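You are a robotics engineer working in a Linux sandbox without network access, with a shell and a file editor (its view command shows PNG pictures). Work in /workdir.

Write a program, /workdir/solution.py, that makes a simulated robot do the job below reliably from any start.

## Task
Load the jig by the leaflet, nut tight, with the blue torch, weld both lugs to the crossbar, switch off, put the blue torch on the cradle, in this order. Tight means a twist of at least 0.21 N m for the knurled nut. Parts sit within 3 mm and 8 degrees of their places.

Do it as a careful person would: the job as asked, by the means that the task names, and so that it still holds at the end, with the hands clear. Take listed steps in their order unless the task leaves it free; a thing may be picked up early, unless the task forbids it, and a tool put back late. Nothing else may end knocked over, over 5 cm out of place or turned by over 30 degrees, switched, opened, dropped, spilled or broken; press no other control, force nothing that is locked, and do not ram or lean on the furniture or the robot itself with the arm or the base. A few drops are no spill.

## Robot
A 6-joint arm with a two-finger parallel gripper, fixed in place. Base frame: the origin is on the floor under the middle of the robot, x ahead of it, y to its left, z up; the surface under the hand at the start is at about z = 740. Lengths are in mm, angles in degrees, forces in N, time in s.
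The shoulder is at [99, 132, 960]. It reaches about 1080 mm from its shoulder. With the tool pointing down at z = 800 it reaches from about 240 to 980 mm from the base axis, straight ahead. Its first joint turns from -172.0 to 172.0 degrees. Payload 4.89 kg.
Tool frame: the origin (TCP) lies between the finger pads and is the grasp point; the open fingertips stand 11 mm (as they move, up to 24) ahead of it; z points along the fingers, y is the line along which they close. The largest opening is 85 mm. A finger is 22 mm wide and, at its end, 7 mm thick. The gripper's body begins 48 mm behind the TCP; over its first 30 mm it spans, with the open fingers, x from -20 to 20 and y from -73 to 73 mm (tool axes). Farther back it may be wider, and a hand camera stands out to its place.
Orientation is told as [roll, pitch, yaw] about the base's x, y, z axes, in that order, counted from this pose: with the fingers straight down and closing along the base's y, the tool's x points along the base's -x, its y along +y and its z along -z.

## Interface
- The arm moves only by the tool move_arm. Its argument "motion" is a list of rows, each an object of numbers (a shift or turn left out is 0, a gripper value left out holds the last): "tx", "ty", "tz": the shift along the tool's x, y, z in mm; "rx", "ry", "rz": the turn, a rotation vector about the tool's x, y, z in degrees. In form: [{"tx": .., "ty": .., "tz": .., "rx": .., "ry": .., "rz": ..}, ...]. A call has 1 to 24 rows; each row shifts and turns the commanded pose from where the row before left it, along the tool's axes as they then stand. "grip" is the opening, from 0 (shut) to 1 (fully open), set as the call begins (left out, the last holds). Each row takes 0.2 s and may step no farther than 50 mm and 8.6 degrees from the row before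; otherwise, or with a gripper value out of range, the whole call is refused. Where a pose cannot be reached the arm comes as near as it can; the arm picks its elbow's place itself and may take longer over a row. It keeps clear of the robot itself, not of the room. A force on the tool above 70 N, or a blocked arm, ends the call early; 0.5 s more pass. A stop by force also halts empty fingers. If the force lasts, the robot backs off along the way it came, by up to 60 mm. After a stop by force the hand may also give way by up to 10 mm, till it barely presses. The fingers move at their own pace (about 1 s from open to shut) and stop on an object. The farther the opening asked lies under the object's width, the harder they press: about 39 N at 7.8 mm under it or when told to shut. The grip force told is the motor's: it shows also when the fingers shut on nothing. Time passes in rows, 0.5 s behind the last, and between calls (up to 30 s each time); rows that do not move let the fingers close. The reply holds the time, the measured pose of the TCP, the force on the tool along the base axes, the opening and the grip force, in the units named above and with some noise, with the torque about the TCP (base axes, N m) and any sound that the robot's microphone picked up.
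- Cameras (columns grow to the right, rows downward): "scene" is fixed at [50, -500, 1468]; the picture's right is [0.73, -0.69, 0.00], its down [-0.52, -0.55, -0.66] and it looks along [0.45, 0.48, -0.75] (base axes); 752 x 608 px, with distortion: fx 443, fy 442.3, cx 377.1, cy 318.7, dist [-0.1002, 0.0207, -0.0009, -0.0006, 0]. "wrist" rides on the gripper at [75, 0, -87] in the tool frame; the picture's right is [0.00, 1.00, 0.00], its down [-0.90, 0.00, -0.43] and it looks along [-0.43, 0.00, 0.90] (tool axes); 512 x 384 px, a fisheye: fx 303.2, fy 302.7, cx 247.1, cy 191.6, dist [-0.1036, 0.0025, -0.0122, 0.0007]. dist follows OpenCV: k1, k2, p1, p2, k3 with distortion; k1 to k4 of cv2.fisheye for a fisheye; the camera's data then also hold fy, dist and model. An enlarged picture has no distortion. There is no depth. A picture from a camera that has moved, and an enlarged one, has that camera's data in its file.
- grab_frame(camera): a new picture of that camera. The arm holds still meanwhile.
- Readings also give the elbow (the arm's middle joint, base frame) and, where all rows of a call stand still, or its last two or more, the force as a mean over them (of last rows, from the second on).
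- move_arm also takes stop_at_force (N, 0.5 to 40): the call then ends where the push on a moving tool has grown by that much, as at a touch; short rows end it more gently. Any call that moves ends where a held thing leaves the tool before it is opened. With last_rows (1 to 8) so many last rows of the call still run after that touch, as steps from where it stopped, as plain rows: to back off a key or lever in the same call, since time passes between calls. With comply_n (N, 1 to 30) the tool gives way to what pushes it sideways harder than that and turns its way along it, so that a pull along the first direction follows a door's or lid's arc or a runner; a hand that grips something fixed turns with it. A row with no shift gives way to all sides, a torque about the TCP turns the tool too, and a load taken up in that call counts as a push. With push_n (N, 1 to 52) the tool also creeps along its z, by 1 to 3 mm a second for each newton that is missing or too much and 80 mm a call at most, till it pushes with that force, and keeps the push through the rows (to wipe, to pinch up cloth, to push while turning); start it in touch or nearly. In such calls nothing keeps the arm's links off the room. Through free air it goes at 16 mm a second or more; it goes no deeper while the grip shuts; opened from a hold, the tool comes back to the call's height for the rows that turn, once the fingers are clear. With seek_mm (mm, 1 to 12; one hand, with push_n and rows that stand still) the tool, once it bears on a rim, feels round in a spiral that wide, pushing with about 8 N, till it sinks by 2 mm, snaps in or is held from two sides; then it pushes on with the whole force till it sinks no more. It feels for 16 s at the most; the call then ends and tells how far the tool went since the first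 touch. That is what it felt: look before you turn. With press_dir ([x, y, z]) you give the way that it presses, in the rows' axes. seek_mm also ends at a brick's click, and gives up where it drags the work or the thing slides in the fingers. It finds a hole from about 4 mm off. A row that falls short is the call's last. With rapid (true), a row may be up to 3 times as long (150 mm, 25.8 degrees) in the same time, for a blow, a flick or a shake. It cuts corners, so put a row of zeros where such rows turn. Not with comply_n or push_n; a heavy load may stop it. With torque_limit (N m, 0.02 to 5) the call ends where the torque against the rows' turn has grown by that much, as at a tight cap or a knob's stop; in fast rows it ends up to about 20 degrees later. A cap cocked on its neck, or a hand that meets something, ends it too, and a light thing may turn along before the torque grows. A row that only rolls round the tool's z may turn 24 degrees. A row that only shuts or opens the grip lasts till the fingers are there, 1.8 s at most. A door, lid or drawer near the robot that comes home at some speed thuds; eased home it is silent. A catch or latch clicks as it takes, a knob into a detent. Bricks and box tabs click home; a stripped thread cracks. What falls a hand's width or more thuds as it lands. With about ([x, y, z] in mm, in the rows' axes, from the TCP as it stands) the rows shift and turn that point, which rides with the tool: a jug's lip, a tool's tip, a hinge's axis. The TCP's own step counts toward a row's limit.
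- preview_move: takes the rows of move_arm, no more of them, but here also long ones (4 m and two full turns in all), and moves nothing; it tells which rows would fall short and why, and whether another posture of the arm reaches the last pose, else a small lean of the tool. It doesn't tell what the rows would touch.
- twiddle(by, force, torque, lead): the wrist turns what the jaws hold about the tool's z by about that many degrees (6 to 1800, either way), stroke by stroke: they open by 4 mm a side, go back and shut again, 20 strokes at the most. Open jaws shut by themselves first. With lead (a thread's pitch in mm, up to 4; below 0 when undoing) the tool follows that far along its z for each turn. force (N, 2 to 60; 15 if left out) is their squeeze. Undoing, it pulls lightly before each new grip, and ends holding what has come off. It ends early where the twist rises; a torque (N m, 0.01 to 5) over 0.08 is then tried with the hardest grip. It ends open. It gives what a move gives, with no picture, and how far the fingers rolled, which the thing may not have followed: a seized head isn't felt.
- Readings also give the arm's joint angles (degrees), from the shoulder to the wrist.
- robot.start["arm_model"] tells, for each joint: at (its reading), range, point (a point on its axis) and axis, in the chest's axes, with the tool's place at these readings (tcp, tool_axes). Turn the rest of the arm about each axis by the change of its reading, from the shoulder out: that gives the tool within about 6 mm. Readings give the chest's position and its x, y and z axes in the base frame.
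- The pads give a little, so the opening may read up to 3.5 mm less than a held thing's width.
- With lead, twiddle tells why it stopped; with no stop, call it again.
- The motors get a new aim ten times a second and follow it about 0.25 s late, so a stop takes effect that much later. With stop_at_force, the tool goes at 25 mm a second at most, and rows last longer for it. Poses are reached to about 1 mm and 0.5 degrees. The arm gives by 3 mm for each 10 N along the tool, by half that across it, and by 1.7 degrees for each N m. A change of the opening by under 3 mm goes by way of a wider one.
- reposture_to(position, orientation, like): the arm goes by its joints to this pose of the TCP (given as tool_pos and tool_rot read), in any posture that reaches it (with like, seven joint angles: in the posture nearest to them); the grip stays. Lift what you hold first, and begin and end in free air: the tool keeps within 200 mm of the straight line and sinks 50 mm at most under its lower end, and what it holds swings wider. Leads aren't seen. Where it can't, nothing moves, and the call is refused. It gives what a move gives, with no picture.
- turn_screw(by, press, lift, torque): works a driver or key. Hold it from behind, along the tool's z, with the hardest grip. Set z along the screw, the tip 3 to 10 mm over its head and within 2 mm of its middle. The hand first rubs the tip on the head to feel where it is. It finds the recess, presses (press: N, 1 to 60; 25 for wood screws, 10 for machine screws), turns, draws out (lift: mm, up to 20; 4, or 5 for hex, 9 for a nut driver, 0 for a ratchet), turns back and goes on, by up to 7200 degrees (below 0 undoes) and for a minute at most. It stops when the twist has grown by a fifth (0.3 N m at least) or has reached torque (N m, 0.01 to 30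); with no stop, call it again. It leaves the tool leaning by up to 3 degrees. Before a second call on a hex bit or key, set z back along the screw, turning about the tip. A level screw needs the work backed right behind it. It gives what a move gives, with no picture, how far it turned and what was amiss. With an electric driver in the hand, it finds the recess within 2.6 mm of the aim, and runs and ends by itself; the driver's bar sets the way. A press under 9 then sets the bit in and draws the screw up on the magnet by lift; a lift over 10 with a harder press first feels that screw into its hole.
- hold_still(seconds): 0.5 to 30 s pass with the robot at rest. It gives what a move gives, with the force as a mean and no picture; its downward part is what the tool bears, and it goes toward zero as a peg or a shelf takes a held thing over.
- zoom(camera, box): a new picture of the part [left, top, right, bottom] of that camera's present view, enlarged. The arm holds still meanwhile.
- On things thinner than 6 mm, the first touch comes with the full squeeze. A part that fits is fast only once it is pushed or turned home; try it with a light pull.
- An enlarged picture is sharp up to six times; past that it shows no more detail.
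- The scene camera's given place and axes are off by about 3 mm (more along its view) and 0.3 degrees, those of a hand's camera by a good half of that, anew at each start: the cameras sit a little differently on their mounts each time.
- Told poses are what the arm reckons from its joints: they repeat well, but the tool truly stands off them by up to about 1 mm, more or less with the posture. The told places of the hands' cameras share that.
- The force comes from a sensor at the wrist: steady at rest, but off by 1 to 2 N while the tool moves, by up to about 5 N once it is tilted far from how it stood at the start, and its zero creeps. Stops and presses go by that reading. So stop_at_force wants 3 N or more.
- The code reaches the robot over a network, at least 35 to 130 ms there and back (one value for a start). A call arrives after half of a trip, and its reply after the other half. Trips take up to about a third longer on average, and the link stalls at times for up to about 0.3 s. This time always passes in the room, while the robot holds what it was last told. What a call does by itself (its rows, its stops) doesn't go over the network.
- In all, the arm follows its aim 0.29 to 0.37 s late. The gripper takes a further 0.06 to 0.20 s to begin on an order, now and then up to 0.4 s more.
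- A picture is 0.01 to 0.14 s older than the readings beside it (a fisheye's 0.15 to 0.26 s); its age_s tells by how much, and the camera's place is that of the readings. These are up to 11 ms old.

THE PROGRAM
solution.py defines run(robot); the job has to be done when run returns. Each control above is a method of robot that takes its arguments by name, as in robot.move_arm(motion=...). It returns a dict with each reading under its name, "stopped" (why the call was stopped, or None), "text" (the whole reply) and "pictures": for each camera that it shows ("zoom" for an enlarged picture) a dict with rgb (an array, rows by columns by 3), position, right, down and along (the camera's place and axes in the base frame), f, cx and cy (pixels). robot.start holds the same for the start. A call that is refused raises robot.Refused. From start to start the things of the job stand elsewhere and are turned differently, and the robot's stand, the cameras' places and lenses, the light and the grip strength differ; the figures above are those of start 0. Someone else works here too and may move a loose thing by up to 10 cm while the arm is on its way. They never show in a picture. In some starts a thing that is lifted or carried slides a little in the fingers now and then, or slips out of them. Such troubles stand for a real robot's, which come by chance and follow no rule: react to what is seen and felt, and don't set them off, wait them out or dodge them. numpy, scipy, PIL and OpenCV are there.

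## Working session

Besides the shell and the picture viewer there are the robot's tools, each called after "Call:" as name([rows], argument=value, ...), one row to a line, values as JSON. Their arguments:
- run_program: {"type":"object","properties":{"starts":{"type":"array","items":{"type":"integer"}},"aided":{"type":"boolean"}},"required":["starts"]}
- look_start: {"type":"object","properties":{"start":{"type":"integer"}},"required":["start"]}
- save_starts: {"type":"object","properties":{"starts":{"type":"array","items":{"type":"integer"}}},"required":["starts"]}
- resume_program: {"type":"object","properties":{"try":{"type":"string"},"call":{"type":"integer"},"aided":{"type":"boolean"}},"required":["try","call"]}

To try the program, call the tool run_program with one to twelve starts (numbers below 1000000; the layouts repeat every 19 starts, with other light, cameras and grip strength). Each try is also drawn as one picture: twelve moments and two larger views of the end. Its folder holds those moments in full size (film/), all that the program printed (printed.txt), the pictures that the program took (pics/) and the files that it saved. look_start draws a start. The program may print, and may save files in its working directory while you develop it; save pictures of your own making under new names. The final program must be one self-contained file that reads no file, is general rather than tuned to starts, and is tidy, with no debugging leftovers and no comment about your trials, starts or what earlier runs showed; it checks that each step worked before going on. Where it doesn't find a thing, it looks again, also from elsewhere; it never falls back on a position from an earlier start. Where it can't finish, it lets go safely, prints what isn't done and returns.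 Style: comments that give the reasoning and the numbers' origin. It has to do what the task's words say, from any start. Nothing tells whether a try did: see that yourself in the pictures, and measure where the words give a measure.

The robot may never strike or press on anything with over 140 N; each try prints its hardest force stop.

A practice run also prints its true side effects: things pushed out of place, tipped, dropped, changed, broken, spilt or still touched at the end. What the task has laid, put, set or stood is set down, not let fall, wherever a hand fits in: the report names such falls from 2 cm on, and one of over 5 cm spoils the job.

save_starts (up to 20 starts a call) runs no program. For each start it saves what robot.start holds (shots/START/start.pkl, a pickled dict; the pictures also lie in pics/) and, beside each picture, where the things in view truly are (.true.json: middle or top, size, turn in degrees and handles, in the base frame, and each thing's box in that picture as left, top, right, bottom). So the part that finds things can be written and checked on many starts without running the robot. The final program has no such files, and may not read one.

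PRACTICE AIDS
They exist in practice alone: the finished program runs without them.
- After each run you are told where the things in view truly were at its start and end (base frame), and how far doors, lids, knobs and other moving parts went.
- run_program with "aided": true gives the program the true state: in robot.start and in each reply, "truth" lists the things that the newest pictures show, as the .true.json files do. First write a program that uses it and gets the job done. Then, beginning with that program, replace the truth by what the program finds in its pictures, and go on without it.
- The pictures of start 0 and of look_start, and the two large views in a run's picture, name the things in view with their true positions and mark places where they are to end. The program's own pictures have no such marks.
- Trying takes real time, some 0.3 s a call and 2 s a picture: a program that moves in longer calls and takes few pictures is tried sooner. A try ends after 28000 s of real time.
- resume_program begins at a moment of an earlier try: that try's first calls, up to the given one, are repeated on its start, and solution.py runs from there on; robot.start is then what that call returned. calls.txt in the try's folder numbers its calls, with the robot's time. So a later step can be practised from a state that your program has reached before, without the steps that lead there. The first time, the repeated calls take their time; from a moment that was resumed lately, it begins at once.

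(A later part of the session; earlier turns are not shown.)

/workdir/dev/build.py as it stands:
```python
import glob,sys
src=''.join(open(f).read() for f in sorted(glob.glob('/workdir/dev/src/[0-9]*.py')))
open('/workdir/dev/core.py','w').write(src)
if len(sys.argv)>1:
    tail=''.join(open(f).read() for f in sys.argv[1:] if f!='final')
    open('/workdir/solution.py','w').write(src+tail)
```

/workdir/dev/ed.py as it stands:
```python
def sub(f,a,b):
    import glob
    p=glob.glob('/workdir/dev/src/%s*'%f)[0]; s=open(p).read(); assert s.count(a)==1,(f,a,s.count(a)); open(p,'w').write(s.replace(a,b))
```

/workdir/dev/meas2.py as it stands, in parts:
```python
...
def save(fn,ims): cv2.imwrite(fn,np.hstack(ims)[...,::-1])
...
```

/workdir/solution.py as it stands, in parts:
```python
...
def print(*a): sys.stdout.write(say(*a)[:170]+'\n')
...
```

View /workdir/runs/021_start38/film/11_3676s.png

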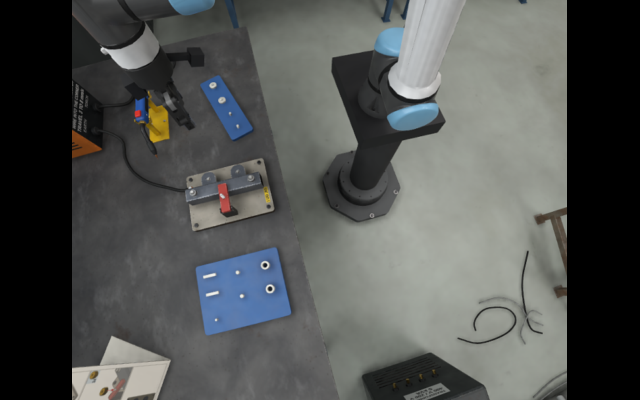

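```bash
cd /workdir; cp -r dev/src dev/src_v024; python3 dev/build.py final; wc -l solution.py; awk 'length>120{print FILENAME": "FNR": "length}' solution.py; python3 -m pyflakes solution.py 2>&1 | head; python3 - <<'E'
import ast,re,collections
src=open('/workdir/solution.py').read(); t=ast.parse(src)
names=collections.Counter(re.findall(r'[A-Za-z_]\w*',src))
for n in ast.walk(t):
    if isinstance(n,(ast.FunctionDef,ast.ClassDef)) and names[n.name]<2: print('unused',n.name)
    if isinstance(n,ast.Name) and isinstance(n.ctx,ast.Store) and names[n.id]<2: print('once',n.id,n.lineno)
    if isinstance(n,ast.Attribute) and isinstance(n.ctx,ast.Store) and names[n.attr]<2: print('attr',n.attr,n.lineno)
    if isinstance(n,ast.FunctionDef):
        used={m.id for m in ast.walk(n) if isinstance(m,ast.Name) and isinstance(m.ctx,ast.Load)}
        for a in n.args.args:
            if a.arg not in used and a.arg!='self': print('arg',n.name,a.arg)
        for m in ast.walk(n):
            if isinstance(m,ast.Name) and isinstance(m.ctx,ast.Store) and m.id not in used and m.id!='_': print('local',n.name,m.id)
E
grep -n -i -E "trial|earlier|start [0-9]|debug|truth|open\(|pickle" solution.py
```

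```text
1937 solution.py
python3.13: No module named pyflakes
unused __call__
unused __matmul__
```

```bash
cd /workdir; cat > /tmp/e7.py <<'E'
import sys; sys.path.insert(0,'/workdir/dev')
from ed import sub
sub('7','''        except GiveUp as reason:
            print(f"Can't''','''        except Exception as reason:  # whatever the reason, the closing steps still have to run
            print(f"Can't''')
E
python3 /tmp/e7.py; python3 dev/build.py final; python3 -c "import ast;ast.parse(open('solution.py').read())"; tail -28 solution.py; md5sum solution.py
```

```text
                print("Once more:", upset)
                self.stale |= isinstance(upset, Lost)
        raise GiveUp("it went wrong too often")


def run(robot):
    job = Welder(robot)
    agenda = ([("find the jig", job.find_jig)]
              + [(f"load a {step.part.name}", job.try_step, *step) for step in STEPS]
              + [("tighten the nut", job.try_tighten),
                 ("weld the first lug", job.try_weld, 45), ("weld the second lug", job.try_weld, -45),
                 ("switch off", job.try_switch_off), ("put the torch on the cradle", job.try_put_away)])
    # However the job goes, the torch is left off and the hand empty and out of the way.
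    closing = [("set down the load and leave the torch off", job.try_empty_hand), ("take the hand away", job.withdraw)]
    undone = []
    for item in agenda + closing:
        name, action, *arguments = item
        if undone and item not in closing:
            undone.append(name)
            continue
        try:
            job.persist(action, *arguments)
        except Exception as reason:  # whatever the reason, the closing steps still have to run
            print(f"Can't {name}: {reason}.")
            undone.append(name)
    if any(job.gaps.values()):
        undone.append("close a gap in a bead")
    print(f"Not done: {', '.join(undone)}." if undone else "The job is done.")
24c6f15ada502255d09cdc152e8e1aba  solution.py
```

Call:
run_program(starts=[104,105,106,107,108,109,110,111,113,114])

```text
start 104: the program ran to its end; ended at 940 s after 390 calls; force stops 0; side effects: none; picture: runs/025_start104/film.png
truly, at the start (base frame, mm): crossbar middle [657.0, -332.0, 760.0], turned -140.0 degrees; locating pin middle [479.0, -409.0, 793.0], turned -78.0 degrees; pivot bush middle [799.0, -462.0, 765.0], turned -159.0 degrees; copper spacer middle [169.0, -731.0, 750.0], turned -80.0 degrees; lug plate middle [298.0, -760.0, 763.0], turned -154.0 degrees; locating pin middle [948.0, -236.0, 777.0], turned -145.0 degrees; pivot bush middle [851.0, -307.0, 750.0], turned -139.0 degrees; copper spacer middle [523.0, -655.0, 750.0], turned 90.0 degrees; lug plate middle [226.0, -795.0, 763.0], turned -154.0 degrees; clamp strap middle [774.0, -284.0, 764.0], turned -136.0 degrees; knurled nut middle [844.0, -410.0, 748.0], turned 61.0 degrees; blue torch middle [479.0, -808.0, 807.0], turned -135.0 degrees; cradle top [460.0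, -827.0, 819.0], turned -135.0 degrees; blue pin board middle [744.0, -202.0, 754.0], turned -136.0 degrees
truly, at the end (base frame, mm): crossbar middle [546.0, -445.0, 782.0], turned -135.0 degrees; locating pin middle [485.0, -385.0, 779.0], turned -108.0 degrees; pivot bush middle [485.0, -385.0, 787.0], turned -159.0 degrees; lug plate middle [482.0, -444.0, 780.0], turned -135.0 degrees; locating pin middle [605.0, -505.0, 779.0], turned -175.0 degrees; pivot bush middle [605.0, -506.0, 787.0], turned 170.0 degrees; lug plate middle [545.0, -508.0, 780.0], turned -135.0 degrees; clamp strap middle [571.0, -419.0, 807.0], turned -135.0 degrees; knurled nut middle [571.0, -418.0, 820.0], turned 116.0 degrees; blue torch middle [479.0, -808.0, 807.0], turned -135.0 degrees; cradle top [460.0, -827.0, 819.0], turned -135.0 degrees; red torch button middle [493.0, -794.0, 856.0], slid to -0.0 (shut 0.0, open 4.0); blue lug board middle [319.0, -750.0, 752.0], turned -154.0 degrees
truly, parts that move: red torch button slides from 0 (shut) to 4 (open) mm: -0 at the start, -0 to 4 on the way, -0 at the end
Once more: no clear way for the arm
The job is done.

start 105: the program ran to its end; ended at 970 s after 415 calls; force stops 0; side effects: none; picture: runs/025_start105/film.png
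truly, at the start (base frame, mm): crossbar middle [587.0, -120.0, 760.0], turned -135.0 degrees; locating pin middle [808.0, -164.0, 777.0], turned -154.0 degrees; pivot bush middle [496.0, -106.0, 765.0], turned 88.0 degrees; copper spacer middle [506.0, -465.0, 750.0], turned 137.0 degrees; lug plate middle [271.0, -521.0, 763.0], turned -119.0 degrees; locating pin middle [700.0, 65.0, 789.0], turned -130.0 degrees; pivot bush middle [769.0, -209.0, 765.0], turned -74.0 degrees; copper spacer middle [583.0, -376.0, 750.0], turned -157.0 degrees; lug plate middle [232.0, -591.0, 763.0], turned -119.0 degrees; clamp strap middle [734.0, -103.0, 764.0], turned -131.0 degrees; knurled nut middle [889.0, -9.0, 748.0], turned 178.0 degrees; blue torch middle [408.0, -596.0, 807.0], turned -135.0 degrees; cradle top [389.0, -615.0, 819.0], turned -135.0 degrees; blue lug board middle [282.0, -500.0, 752.0], turned -119.0 degrees; red torch button middle [422.0, -582.0, 856.0], slid to -0.0 (shut 0.0, open 4.0); blue torch lead middle [264.0, -795.0, 764.0]
truly, at the end (base frame, mm): crossbar middle [474.0, -233.0, 782.0], turned -135.0 degrees; locating pin middle [414.0, -173.0, 779.0], turned 162.0 degrees; pivot bush middle [414.0, -172.0, 787.0], turned 148.0 degrees; copper spacer middle [475.0, -295.0, 766.0], turned 137.0 degrees; lug plate middle [411.0, -233.0, 780.0], turned -135.0 degrees; locating pin middle [534.0, -293.0, 779.0], turned -176.0 degrees; pivot bush middle [534.0, -293.0, 787.0], turned -90.0 degrees; copper spacer middle [412.0, -232.0, 766.0], turned 68.0 degrees; lug plate middle [475.0, -296.0, 780.0], turned -135.0 degrees; clamp strap middle [501.0, -206.0, 807.0], turned 45.0 degrees; knurled nut middle [501.0, -206.0, 820.0],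 turned 68.0 degrees; blue torch middle [408.0, -596.0, 807.0], turned -135.0 degrees; cradle top [389.0, -615.0, 819.0], turned -135.0 degrees; red torch button middle [422.0, -583.0, 856.0], slid to -0.0 (shut 0.0, open 4.0); blue lug board middle [282.0, -500.0, 752.0], turned -119.0 degrees
truly, parts that move: red torch button slides from 0 (shut) to 4 (open) mm: -0 at the start, -0 to 4 on the way, -0 at the end
Once more: the nut has been moved
The job is done.

start 106: the program ran to its end; ended at 854 s after 381 calls; force stops 0; side effects: none; picture: runs/025_start106/film.png
truly, at the start (base frame, mm): crossbar middle [489.0, -193.0, 760.0], turned -133.0 degrees; locating pin middle [578.0, -66.0, 789.0], turned -141.0 degrees; pivot bush middle [714.0, -9.0, 777.0], turned 105.0 degrees; copper spacer middle [386.0, -438.0, 750.0], turned -129.0 degrees; lug plate middle [122.0, -478.0, 763.0], turned -131.0 degrees; locating pin middle [677.0, -296.0, 777.0], turned 119.0 degrees; pivot bush middle [346.0, -155.0, 765.0], turned 66.0 degrees; copper spacer middle [295.0, -453.0, 750.0], turned -127.0 degrees; lug plate middle [69.0, -538.0, 763.0], turned -131.0 degrees; clamp strap middle [699.0, -116.0, 764.0], turned -123.0 degrees; knurled nut middle [764.0, -215.0, 748.0], turned 40.0 degrees; blue torch middle [337.0, -667.0, 807.0], turned -135.0 degrees; cradle top [318.0, -686.0, 819.0], turned -135.0 degrees; blue pin board middle [650.0, -43.0, 754.0], turned -123.0 degrees
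truly, at the end (base frame, mm): crossbar middle [403.0, -303.0, 782.0], turned -135.0 degrees; locating pin middle [463.0, -364.0, 779.0], turned -172.0 degrees; pivot bush middle [464.0, -363.0, 787.0], turned 106.0 degrees; copper spacer middle [341.0, -302.0, 766.0], turned 52.0 degrees; lug plate middle [340.0, -303.0, 780.0], turned -135.0 degrees; locating pin middle [343.0, -243.0, 779.0], turned 59.0 degrees; pivot bush middle [343.0, -243.0, 787.0], turned 50.0 degrees; copper spacer middle [405.0, -366.0, 766.0], turned -113.0 degrees; lug plate middle [404.0, -366.0, 780.0], turned -135.0 degrees; clamp strap middle [429.0, -277.0, 807.0], turned -135.0 degrees; knurled nut middle [430.0, -277.0, 820.0], turned 69.0 degrees; blue torch middle [338.0, -667.0, 807.0], turned -135.0 degrees; cradle top [318.0, -686.0, 819.0], turned -135.0 degrees; red torch button middle [351.0, -653.0, 856.0], slid to -0.0 (shut 0.0, open 4.0); blue lug board middle [137.0, -461.0, 752.0], turned -131.0 degrees
truly, parts that move: red torch button slides from 0 (shut) to 4 (open) mm: -0 at the start, -0 to 4 on the way, -0 at the end
The job is done.

start 107: the program ran to its end; ended at 865 s after 383 calls; force stops 0; side effects: none; picture: runs/025_start107/film.png
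truly, at the start (base frame, mm): crossbar middle [562.0, 269.0, 760.0], turned -95.0 degrees; locating pin middle [490.0, 470.0, 789.0], turned 30.0 degrees; pivot bush middle [736.0, 290.0, 765.0], turned -14.0 degrees; copper spacer middle [765.0, -70.0, 750.0], turned 164.0 degrees; lug plate middle [625.0, -247.0, 763.0], turned -72.0 degrees; locating pin middle [625.0, 555.0, 777.0], turned 164.0 degrees; pivot bush middle [765.0, 444.0, 765.0], turned 54.0 degrees; copper spacer middle [871.0, -185.0, 750.0], turned -5.0 degrees; lug plate middle [650.0, -323.0, 763.0], turned -72.0 degrees; clamp strap middle [682.0, 412.0, 764.0], turned -86.0 degrees; knurled nut middle [780.0, 366.0, 748.0], turned 48.0 degrees; blue torch middle [810.0, -184.0, 807.0], turned -90.0 degrees; cradle top [810.0, -210.0, 819.0], turned -90.0 degrees; blue pin board middle [600.0, 442.0, 754.0], turned -86.0 degrees
truly, at the end (base frame, mm): crossbar middle [599.0, 121.0, 782.0], turned -90.0 degrees; locating pin middle [515.0, 120.0, 779.0], turned -31.0 degrees; pivot bush middle [515.0, 121.0, 787.0], turned -15.0 degrees; copper spacer middle [555.0, 77.0, 766.0], turned 75.0 degrees; lug plate middle [555.0, 76.0, 780.0], turned -90.0 degrees; locating pin middle [685.0, 120.0, 779.0], turned 133.0 degrees; pivot bush middle [684.0, 121.0, 787.0], turned 23.0 degrees; copper spacer middle [645.0, 76.0, 766.0], turned -109.0 degrees; lug plate middle [645.0, 76.0, 780.0], turned -90.0 degrees; clamp strap middle [601.0, 159.0, 807.0], turned 90.0 degrees; knurled nut middle [600.0, 158.0, 820.0], turned -72.0 degrees; blue torch middle [810.0, -183.0, 807.0], turned -90.0 degrees; cradle top [810.0, -210.0, 819.0], turned -90.0 degrees; red torch button middle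 [810.0, -163.0, 856.0], slid to -0.0 (shut 0.0, open 4.0); blue lug board middle [618.0, -225.0, 752.0], turned -72.0 degrees
truly, parts that move: red torch button slides from 0 (shut) to 4 (open) mm: -0 at the start, -0 to 4 on the way, -0 at the end
The job is done.

start 108: the program ran to its end; ended at 898 s after 381 calls; force stops 0; side effects: none; picture: runs/025_start108/film.png
truly, at the start (base frame, mm): crossbar middle [341.0, 591.0, 760.0], turned -43.0 degrees; locating pin middle [470.0, 453.0, 793.0], turned 156.0 degrees; pivot bush middle [302.0, 838.0, 765.0], turned -72.0 degrees; copper spacer middle [656.0, 59.0, 755.0], turned 11.0 degrees; lug plate middle [638.0, 171.0, 763.0], turned -53.0 degrees; locating pin middle [217.0, 872.0, 777.0], turned -119.0 degrees; pivot bush middle [257.0, 756.0, 777.0], turned -124.0 degrees; copper spacer middle [731.0, 308.0, 750.0], turned -71.0 degrees; lug plate middle [687.0, 108.0, 763.0], turned -53.0 degrees; clamp strap middle [322.0, 742.0, 764.0], turned -44.0 degrees; knurled nut middle [387.0, 793.0, 748.0], turned 59.0 degrees; blue torch middle [809.0, 407.0, 807.0], turned -45.0 degrees; cradle top [827.0, 389.0, 819.0], turned -45.0 degrees
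truly, at the end (base frame, mm): crossbar middle [446.0, 475.0, 782.0], turned -45.0 degrees; locating pin middle [386.0, 413.0, 779.0], turned 126.0 degrees; pivot bush middle [506.0, 534.0, 787.0], turned -90.0 degrees; lug plate middle [445.0, 411.0, 780.0], turned -45.0 degrees; locating pin middle [506.0, 534.0, 779.0], turned -164.0 degrees; pivot bush middle [386.0, 414.0, 787.0], turned 177.0 degrees; lug plate middle [508.0, 474.0, 780.0], turned -45.0 degrees; clamp strap middle [419.0, 500.0, 807.0], turned -45.0 degrees; knurled nut middle [419.0, 501.0, 820.0], turned 119.0 degrees; blue torch middle [808.0, 408.0, 807.0], turned -45.0 degrees; cradle top [827.0, 389.0, 819.0], turned -45.0 degrees; red torch button middle [794.0, 422.0, 856.0], slid to -0.0 (shut 0.0, open 4.0); blue lug board middle [624.0, 189.0, 752.0], turned -53.0 degrees
truly, parts that move: red torch button slides from 0 (shut) to 4 (open) mm: -0 at the start, -0 to 4 on the way, -0 at the end
The job is done.

start 109: the program ran to its end; ended at 1014 s after 404 calls; force stops 0; side effects: none; picture: runs/025_start109/film.png
truly, at the start (base frame, mm): crossbar middle [635.0, -190.0, 760.0], turned -133.0 degrees; locating pin middle [645.0, 2.0, 777.0], turned 45.0 degrees; pivot bush middle [858.0, -11.0, 765.0], turned -36.0 degrees; copper spacer middle [286.0, -648.0, 750.0], turned 170.0 degrees; lug plate middle [252.0, -502.0, 763.0], turned -151.0 degrees; locating pin middle [732.0, -391.0, 751.0], turned 40.0 degrees; pivot bush middle [775.0, -281.0, 765.0], turned -89.0 degrees; copper spacer middle [422.0, -340.0, 750.0], turned 86.0 degrees; lug plate middle [182.0, -541.0, 763.0], turned -151.0 degrees; clamp strap middle [796.0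, -166.0, 764.0], turned -135.0 degrees; knurled nut middle [871.0, -165.0, 751.0], turned -66.0 degrees; blue torch middle [479.0, -667.0, 807.0], turned -135.0 degrees; cradle top [460.0, -686.0, 819.0], turned -135.0 degrees; blue lug board middle [272.0, -491.0, 752.0], turned -151.0 degrees
truly, at the end (base frame, mm): crossbar middle [545.0, -303.0, 782.0], turned -135.0 degrees; locating pin middle [484.0, -243.0, 779.0], turned -29.0 degrees; pivot bush middle [604.0, -363.0, 787.0], turned -51.0 degrees; lug plate middle [482.0, -304.0, 780.0], turned -135.0 degrees; locating pin middle [605.0, -364.0, 779.0], turned 48.0 degrees; pivot bush middle [484.0, -243.0, 787.0], turned -98.0 degrees; lug plate middle [545.0, -367.0, 780.0], turned -135.0 degrees; clamp strap middle [572.0, -276.0, 807.0], turned 45.0 degrees; knurled nut middle [571.0, -277.0, 820.0], turned -98.0 degrees; blue torch middle [478.0, -667.0, 807.0], turned -135.0 degrees; cradle top [460.0, -686.0, 819.0], turned -135.0 degrees; red torch button middle [492.0, -653.0, 856.0], slid to -0.0 (shut 0.0, open 4.0); blue lug board middle [272.0, -491.0, 752.0], turned -151.0 degrees
truly, parts that move: red torch button slides from 0 (shut) to 4 (open) mm: -0 at the start, -0 to 4 on the way, -0 at the end
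The job is done.

start 110: the program ran to its end; ended at 948 s after 408 calls; force stops 0; side effects: none; picture: runs/025_start110/film.png
truly, at the start (base frame, mm): crossbar middle [714.0, 186.0, 760.0], turned -85.0 degrees; locating pin middle [807.0, 364.0, 777.0], turned 123.0 degrees; pivot bush middle [484.0, 420.0, 765.0], turned -15.0 degrees; copper spacer middle [571.0, -460.0, 750.0], turned -106.0 degrees; lug plate middle [687.0, -394.0, 763.0], turned -91.0 degrees; locating pin middle [665.0, 44.0, 793.0], turned -29.0 degrees; pivot bush middle [649.0, 233.0, 749.0], turned -173.0 degrees; copper spacer middle [704.0, -130.0, 750.0], turned 35.0 degrees; lug plate middle [685.0, -474.0, 763.0], turned -91.0 degrees; clamp strap middle [700.0, 326.0, 764.0], turned -88.0 degrees; knurled nut middle [668.0, 465.0, 754.0], turned 176.0 degrees; blue torch middle [860.0, -284.0, 807.0], turned -90.0 degrees; cradle top [860.0, -310.0, 819.0], turned -90.0 degrees; blue pin board middle [619.0, 358.0, 754.0], turned -88.0 degrees
truly, at the end (base frame, mm): crossbar middle [651.0, 20.0, 782.0], turned -90.0 degrees; locating pin middle [735.0, 20.0, 779.0], turned 109.0 degrees; pivot bush middle [736.0, 20.0, 787.0], turned -30.0 degrees; copper spacer middle [695.0, -23.0, 766.0], turned -75.0 degrees; lug plate middle [605.0, -24.0, 780.0], turned -90.0 degrees; locating pin middle [565.0, 20.0, 779.0], turned -13.0 degrees; pivot bush middle [566.0, 19.0, 787.0], turned 119.0 degrees; lug plate middle [695.0, -24.0, 780.0], turned -90.0 degrees; clamp strap middle [651.0, 57.0, 807.0], turned -90.0 degrees; knurled nut middle [650.0, 58.0, 820.0], turned -153.0 degrees; blue torch middle [860.0, -283.0, 807.0], turned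 -90.0 degrees; cradle top [860.0, -310.0, 819.0], turned -90.0 degrees; red torch button middle [860.0, -263.0, 856.0], slid to -0.0 (shut 0.0, open 4.0); blue lug board middle [687.0, -371.0, 752.0], turned -91.0 degrees
truly, parts that move: red torch button slides from 0 (shut) to 4 (open) mm: -0 at the start, -0 to 4 on the way, -0 at the end
Once more: the bush isn't where it was seen
The job is done.

start 111: the program ran to its end; ended at 900 s after 380 calls; force stops 0; side effects: none; picture: runs/025_start111/film.png
truly, at the start (base frame, mm): crossbar middle [523.0, -244.0, 760.0], turned -136.0 degrees; locating pin middle [777.0, -175.0, 777.0], turned 64.0 degrees; pivot bush middle [530.0, -351.0, 765.0], turned 173.0 degrees; copper spacer middle [132.0, -374.0, 750.0], turned 159.0 degrees; lug plate middle [184.0, -615.0, 763.0], turned -130.0 degrees; locating pin middle [383.0, -298.0, 793.0], turned 155.0 degrees; pivot bush middle [561.0, -66.0, 777.0], turned 112.0 degrees; copper spacer middle [204.0, -359.0, 750.0], turned 144.0 degrees; lug plate middle [132.0, -676.0, 763.0], turned -130.0 degrees; clamp strap middle [604.0, -182.0, 764.0], turned -143.0 degrees; knurled nut middle [651.0, -80.0, 760.0], turned 45.0 degrees; blue torch middle [302.0, -703.0, 807.0], turned -135.0 degrees; cradle top [283.0, -721.0, 819.0], turned -135.0 degrees; red torch button middle [315.0, -689.0, 856.0], slid to -0.0 (shut 0.0, open 4.0); blue lug board middle [199.0, -597.0, 752.0], turned -130.0 degrees; blue torch lead middle [158.0, -901.0, 764.0]
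truly, at the end (base frame, mm): crossbar middle [368.0, -339.0, 782.0], turned -136.0 degrees; locating pin middle [428.0, -399.0, 779.0], turned 65.0 degrees; pivot bush middle [308.0, -279.0, 787.0], turned 115.0 degrees; copper spacer middle [369.0, -402.0, 766.0], turned 177.0 degrees; lug plate middle [305.0, -339.0, 780.0], turned -135.0 degrees; locating pin middle [308.0, -279.0, 779.0], turned 124.0 degrees; pivot bush middle [428.0, -399.0, 787.0], turned 98.0 degrees; copper spacer middle [306.0, -338.0, 766.0], turned 38.0 degrees; lug plate middle [369.0, -402.0, 780.0], turned -135.0 degrees; clamp strap middle [395.0, -313.0, 807.0], turned -135.0 degrees; knurled nut middle [395.0, -313.0, 820.0], turned 72.0 degrees; blue torch middle [303.0, -701.0, 807.0], turned -135.0 degrees; cradle top [283.0, -721.0, 819.0], turned -135.0 degrees; red torch button middle [317.0, -688.0, 856.0], slid to -0.0 (shut 0.0, open 4.0); blue lug board middle [199.0, -597.0, 752.0], turned -130.0 degrees
truly, parts that move: red torch button slides from 0 (shut) to 4 (open) mm: -0 at the start, -0 to 4 on the way, -0 at the end
The job is done.

start 113: the program ran to its end; ended at 872 s after 381 calls; force stops 0; side effects: none; picture: runs/025_start113/film.png
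truly, at the start (base frame, mm): crossbar middle [623.0, -282.0, 760.0], turned -133.0 degrees; locating pin middle [649.0, 16.0, 777.0], turned 76.0 degrees; pivot bush middle [641.0, -452.0, 765.0], turned -110.0 degrees; copper spacer middle [356.0, -590.0, 750.0], turned -126.0 degrees; lug plate middle [153.0, -580.0, 763.0], turned -142.0 degrees; locating pin middle [861.0, -102.0, 777.0], turned 41.0 degrees; pivot bush middle [806.0, -301.0, 765.0], turned -177.0 degrees; copper spacer middle [262.0, -594.0, 750.0], turned -144.0 degrees; lug plate middle [89.0, -629.0, 763.0], turned -142.0 degrees; clamp strap middle [711.0, -208.0, 764.0], turned -139.0 degrees; knurled nut middle [691.0, -153.0, 760.0], turned 8.0 degrees; blue torch middle [408.0, -738.0, 807.0], turned -135.0 degrees; cradle top [389.0, -757.0, 819.0], turned -135.0 degrees; blue pin board middle [684.0, -125.0, 754.0], turned -139.0 degrees
truly, at the end (base frame, mm): crossbar middle [473.0, -374.0, 782.0], turned -135.0 degrees; locating pin middle [414.0, -314.0, 779.0], turned -14.0 degrees; pivot bush middle [414.0, -314.0, 787.0], turned -110.0 degrees; lug plate middle [411.0, -374.0, 780.0], turned -135.0 degrees; locating pin middle [534.0, -435.0, 779.0], turned 10.0 degrees; pivot bush middle [534.0, -435.0, 787.0], turned -178.0 degrees; lug plate middle [475.0, -438.0, 780.0], turned -135.0 degrees; clamp strap middle [501.0, -349.0, 807.0], turned -135.0 degrees; knurled nut middle [501.0, -348.0, 820.0], turned 50.0 degrees; blue torch middle [408.0, -738.0, 807.0], turned -135.0 degrees; cradle top [389.0, -757.0, 819.0], turned -135.0 degrees; red torch button middle [422.0, -724.0, 856.0], slid to -0.0 (shut 0.0, open 4.0); blue lug board middle [171.0, -566.0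, 752.0], turned -142.0 degrees
truly, parts that move: red torch button slides from 0 (shut) to 4 (open) mm: -0 at the start, -0 to 4 on the way, -0 at the end
The job is done.

start 114: the program ran to its end; ended at 877 s after 381 calls; force stops 0; side effects: none; picture: runs/025_start114/film.png
truly, at the start (base frame, mm): crossbar middle [681.0, 319.0, 760.0], turned -96.0 degrees; locating pin middle [692.0, 512.0, 789.0], turned 51.0 degrees; pivot bush middle [769.0, 440.0, 750.0], turned -87.0 degrees; copper spacer middle [703.0, -261.0, 750.0], turned 4.0 degrees; lug plate middle [573.0, -177.0, 763.0], turned -73.0 degrees; locating pin middle [549.0, 151.0, 793.0], turned -27.0 degrees; pivot bush middle [481.0, 366.0, 765.0], turned -177.0 degrees; copper spacer middle [771.0, 154.0, 750.0], turned 118.0 degrees; lug plate middle [596.0, -254.0, 763.0], turned -73.0 degrees; clamp strap middle [694.0, 428.0, 764.0], turned -90.0 degrees; knurled nut middle [714.0, 568.0, 754.0], turned -81.0 degrees; blue torch middle [810.0, -134.0, 807.0], turned -90.0 degrees; cradle top [810.0, -160.0, 819.0], turned -90.0 degrees; blue lug board middle [566.0, -155.0, 752.0], turned -73.0 degrees
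truly, at the end (base frame, mm): crossbar middle [601.0, 170.0, 782.0], turned -90.0 degrees; locating pin middle [685.0, 170.0, 779.0], turned 20.0 degrees; pivot bush middle [685.0, 170.0, 787.0], turned -9.0 degrees; copper spacer middle [645.0, 127.0, 766.0], turned 34.0 degrees; lug plate middle [555.0, 126.0, 780.0], turned -90.0 degrees; locating pin middle [515.0, 170.0, 779.0], turned -27.0 degrees; pivot bush middle [515.0, 170.0, 787.0], turned 155.0 degrees; lug plate middle [645.0, 126.0, 780.0], turned -90.0 degrees; clamp strap middle [601.0, 208.0, 807.0], turned 90.0 degrees; knurled nut middle [600.0, 208.0, 820.0], turned 170.0 degrees; blue torch middle [810.0, -135.0, 807.0], turned -90.0 degrees; cradle top [810.0, -160.0, 819.0], turned -90.0 degrees; red torch button middle [810.0, -115.0, 856.0], slid to -0.0 (shut 0.0, open 4.0); blue lug board middle [566.0, -155.0, 752.0], turned -73.0 degrees
truly, parts that move: red torch button slides from 0 (shut) to 4 (open) mm: -0 at the start, -0 to 4 on the way, -0 at the end
The job is done.
```

```bash
cd /workdir; cp solution.py dev/solution_025.py; cat > /tmp/v1.py <<'E'
import sys,glob
from PIL import Image,ImageDraw
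run=sys.argv[1]
fs=sorted(glob.glob('/workdir/runs/%s_*'%run))
def zooms(f): return sorted(glob.glob(f+'/pics/*_zoom.png'),key=lambda g:int(g.split('/')[-1].split('_')[0]))
W=Image.new('RGB',(1600,160*len(fs)))
for i,f in enumerate(fs):
    for k,g in enumerate(zooms(f)[-13:-3]):
        im=Image.open(g).convert('RGB').resize((160,160)); ImageDraw.Draw(im).text((2,2),f[-3:],fill='yellow'); W.paste(im,(160*k,160*i))
W.save('/tmp/a.png')
W=Image.new('RGB',(1600,250*((len(fs)+1)//2)))
for i,f in enumerate(fs):
    film=sorted(glob.glob(f+'/film/*.png'))
    for k,g in enumerate((film[0],film[-1])):
        im=Image.open(g).convert('RGB').resize((400,250)); ImageDraw.Draw(im).text((2,2),f[-3:],fill='yellow'); W.paste(im,(800*(i%2)+400*k,250*(i//2)))
W.save('/tmp/b.png')
E
python3 /tmp/v1.py 025
```

```text
(no output)
```

View /tmp/a.png

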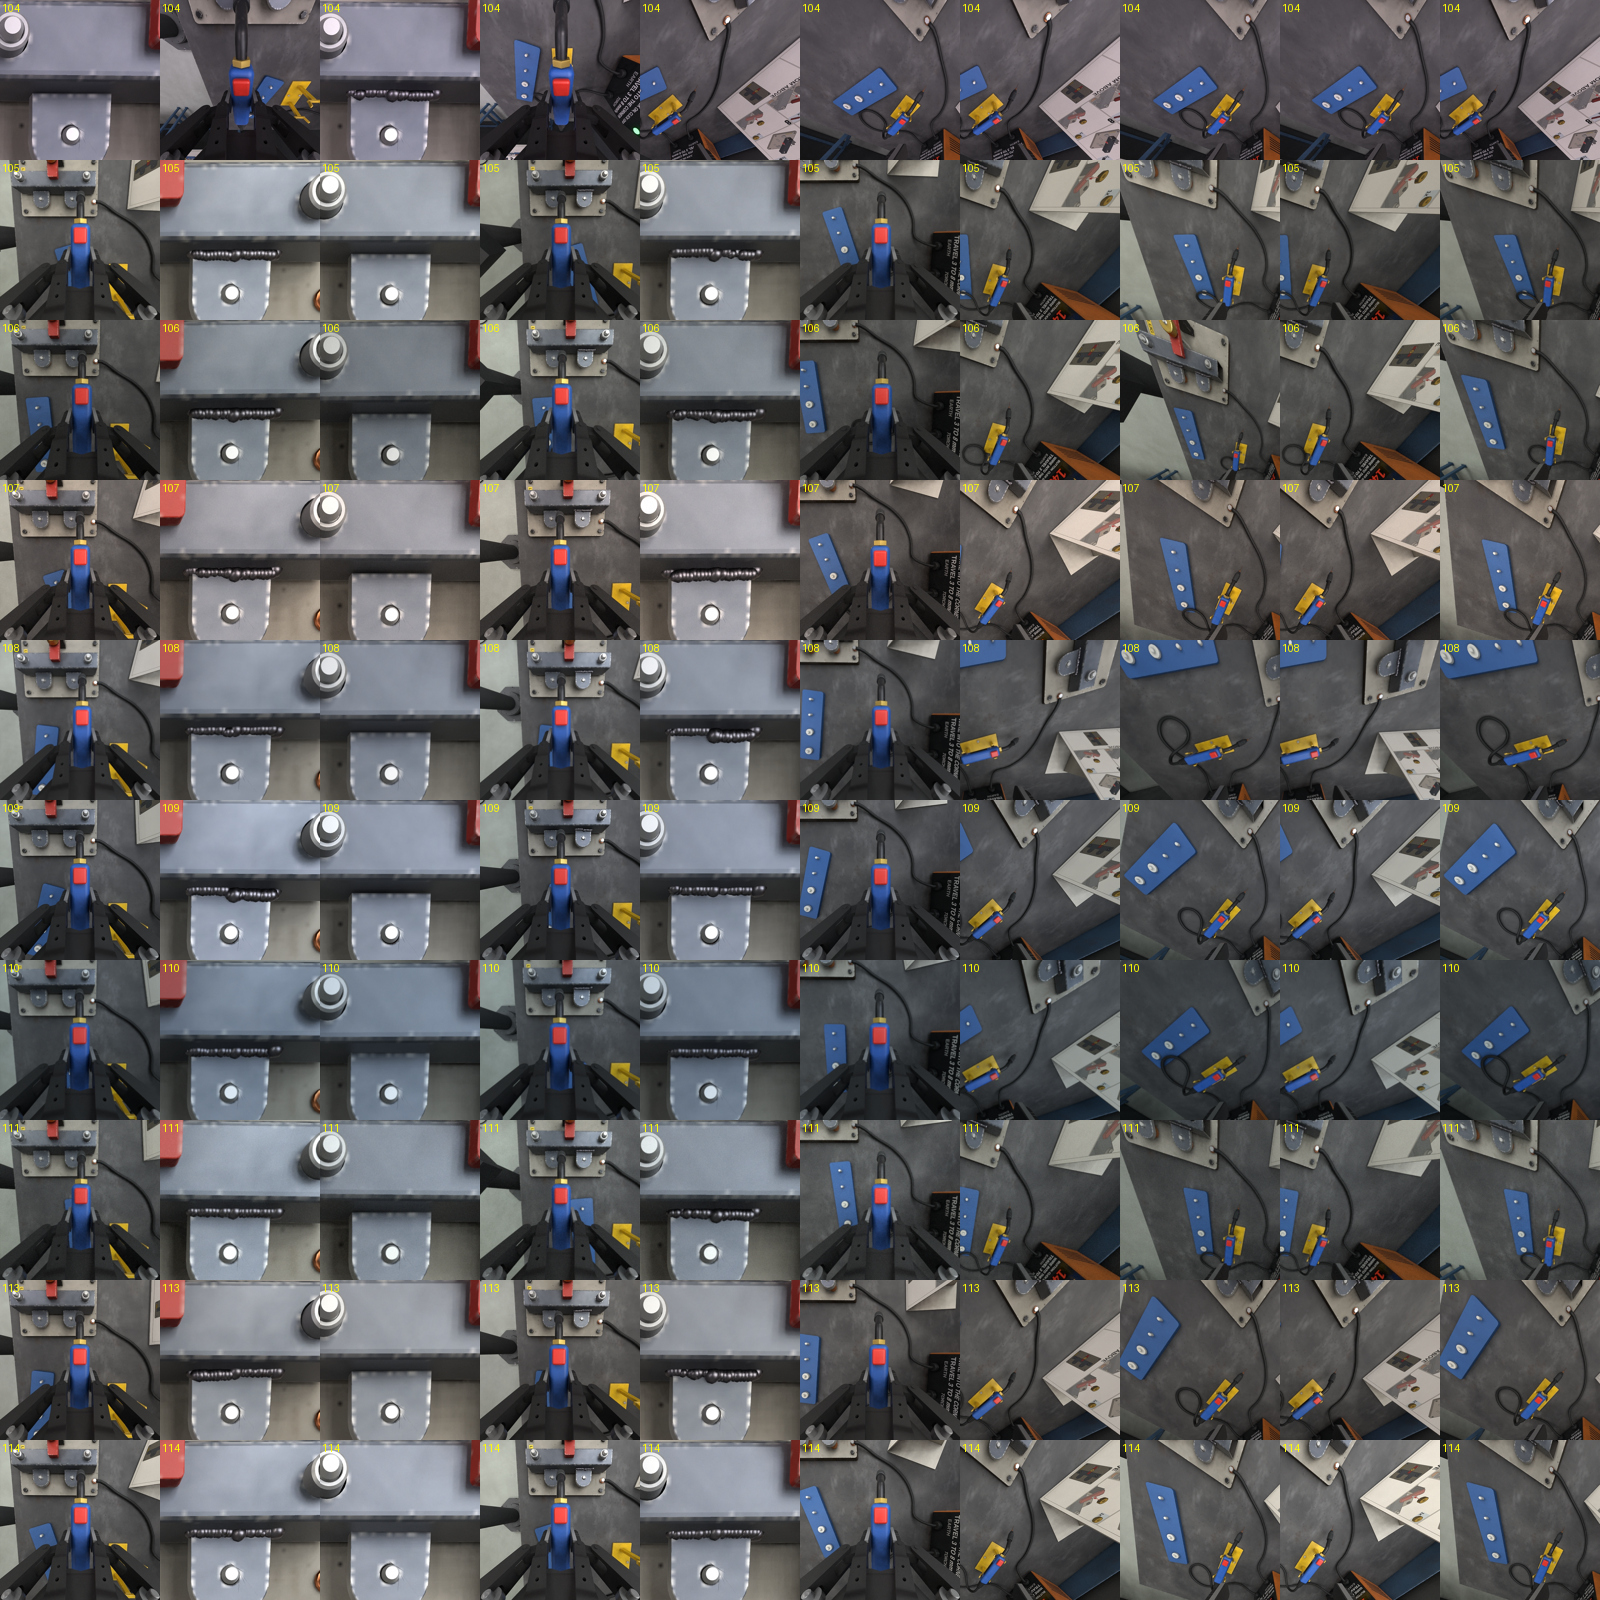

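View /tmp/b.png

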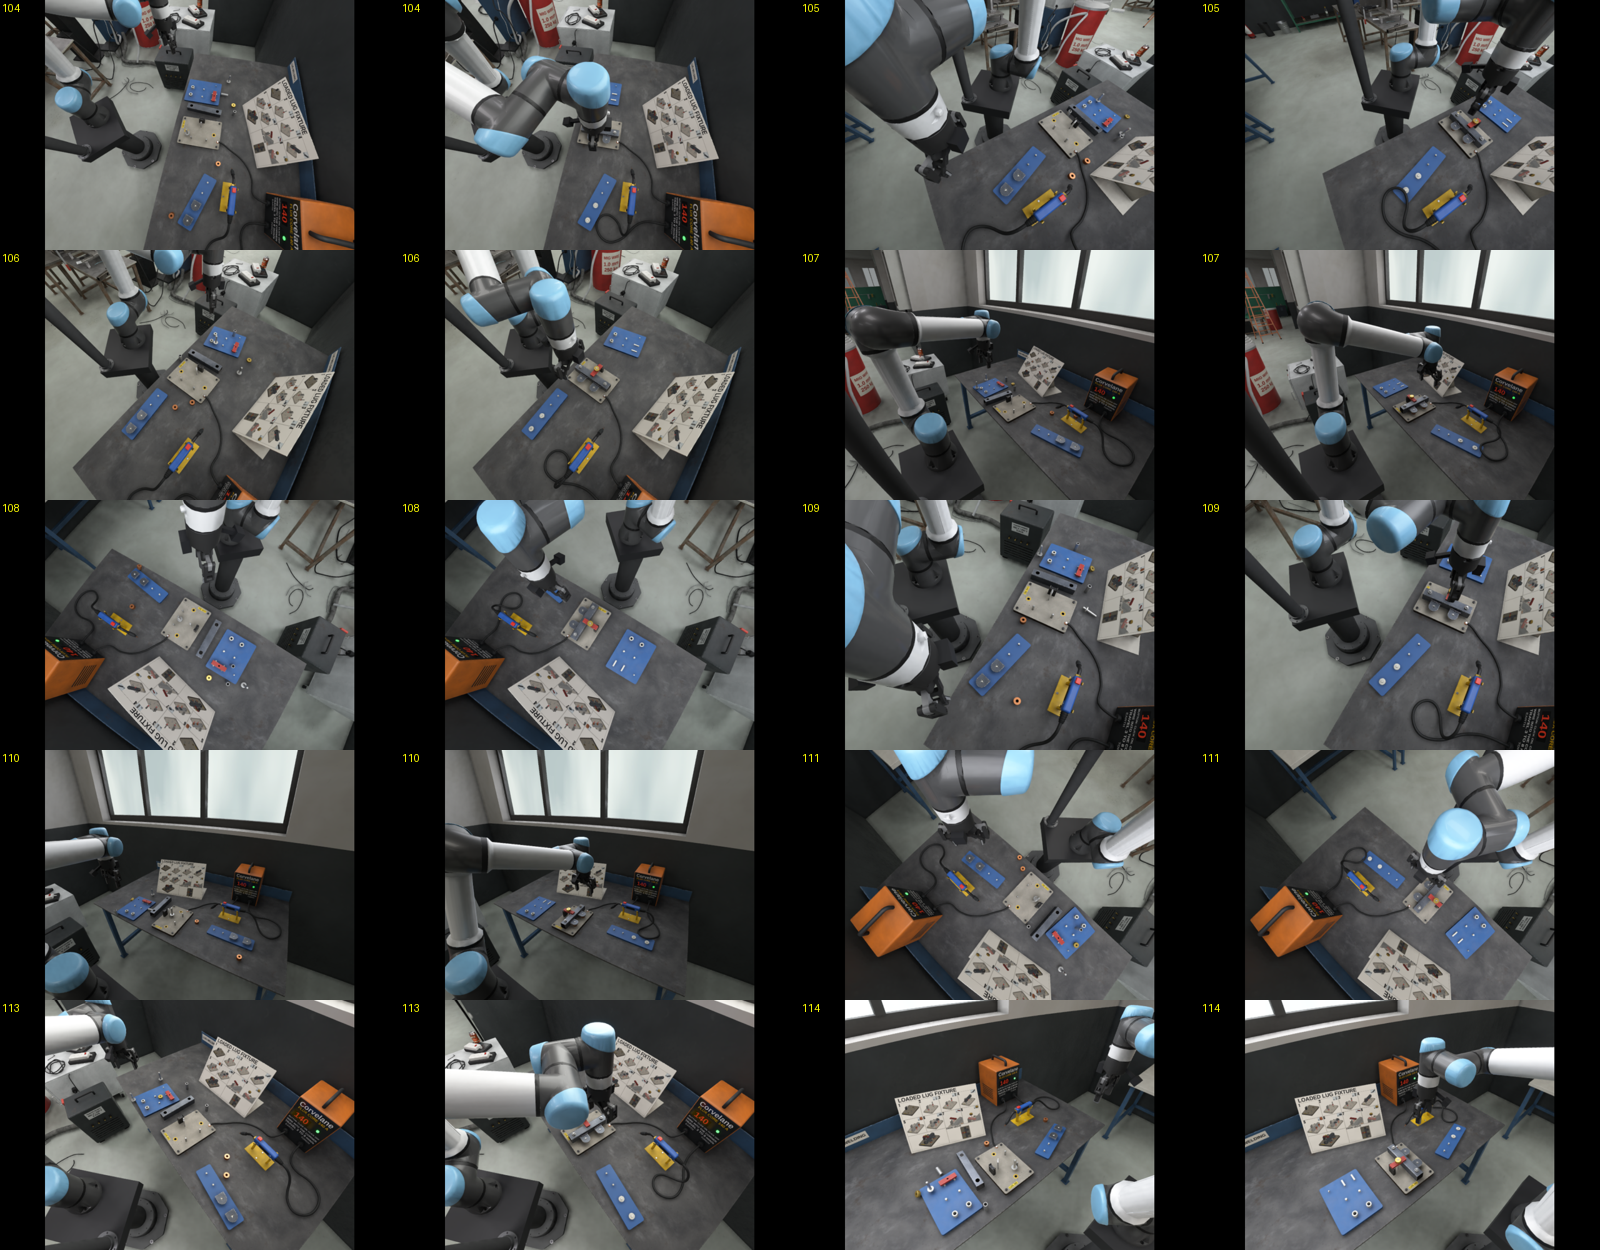

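```bash
cd /workdir; python3 dev/build.py dev/tail.py
```

```text
(no output)
```

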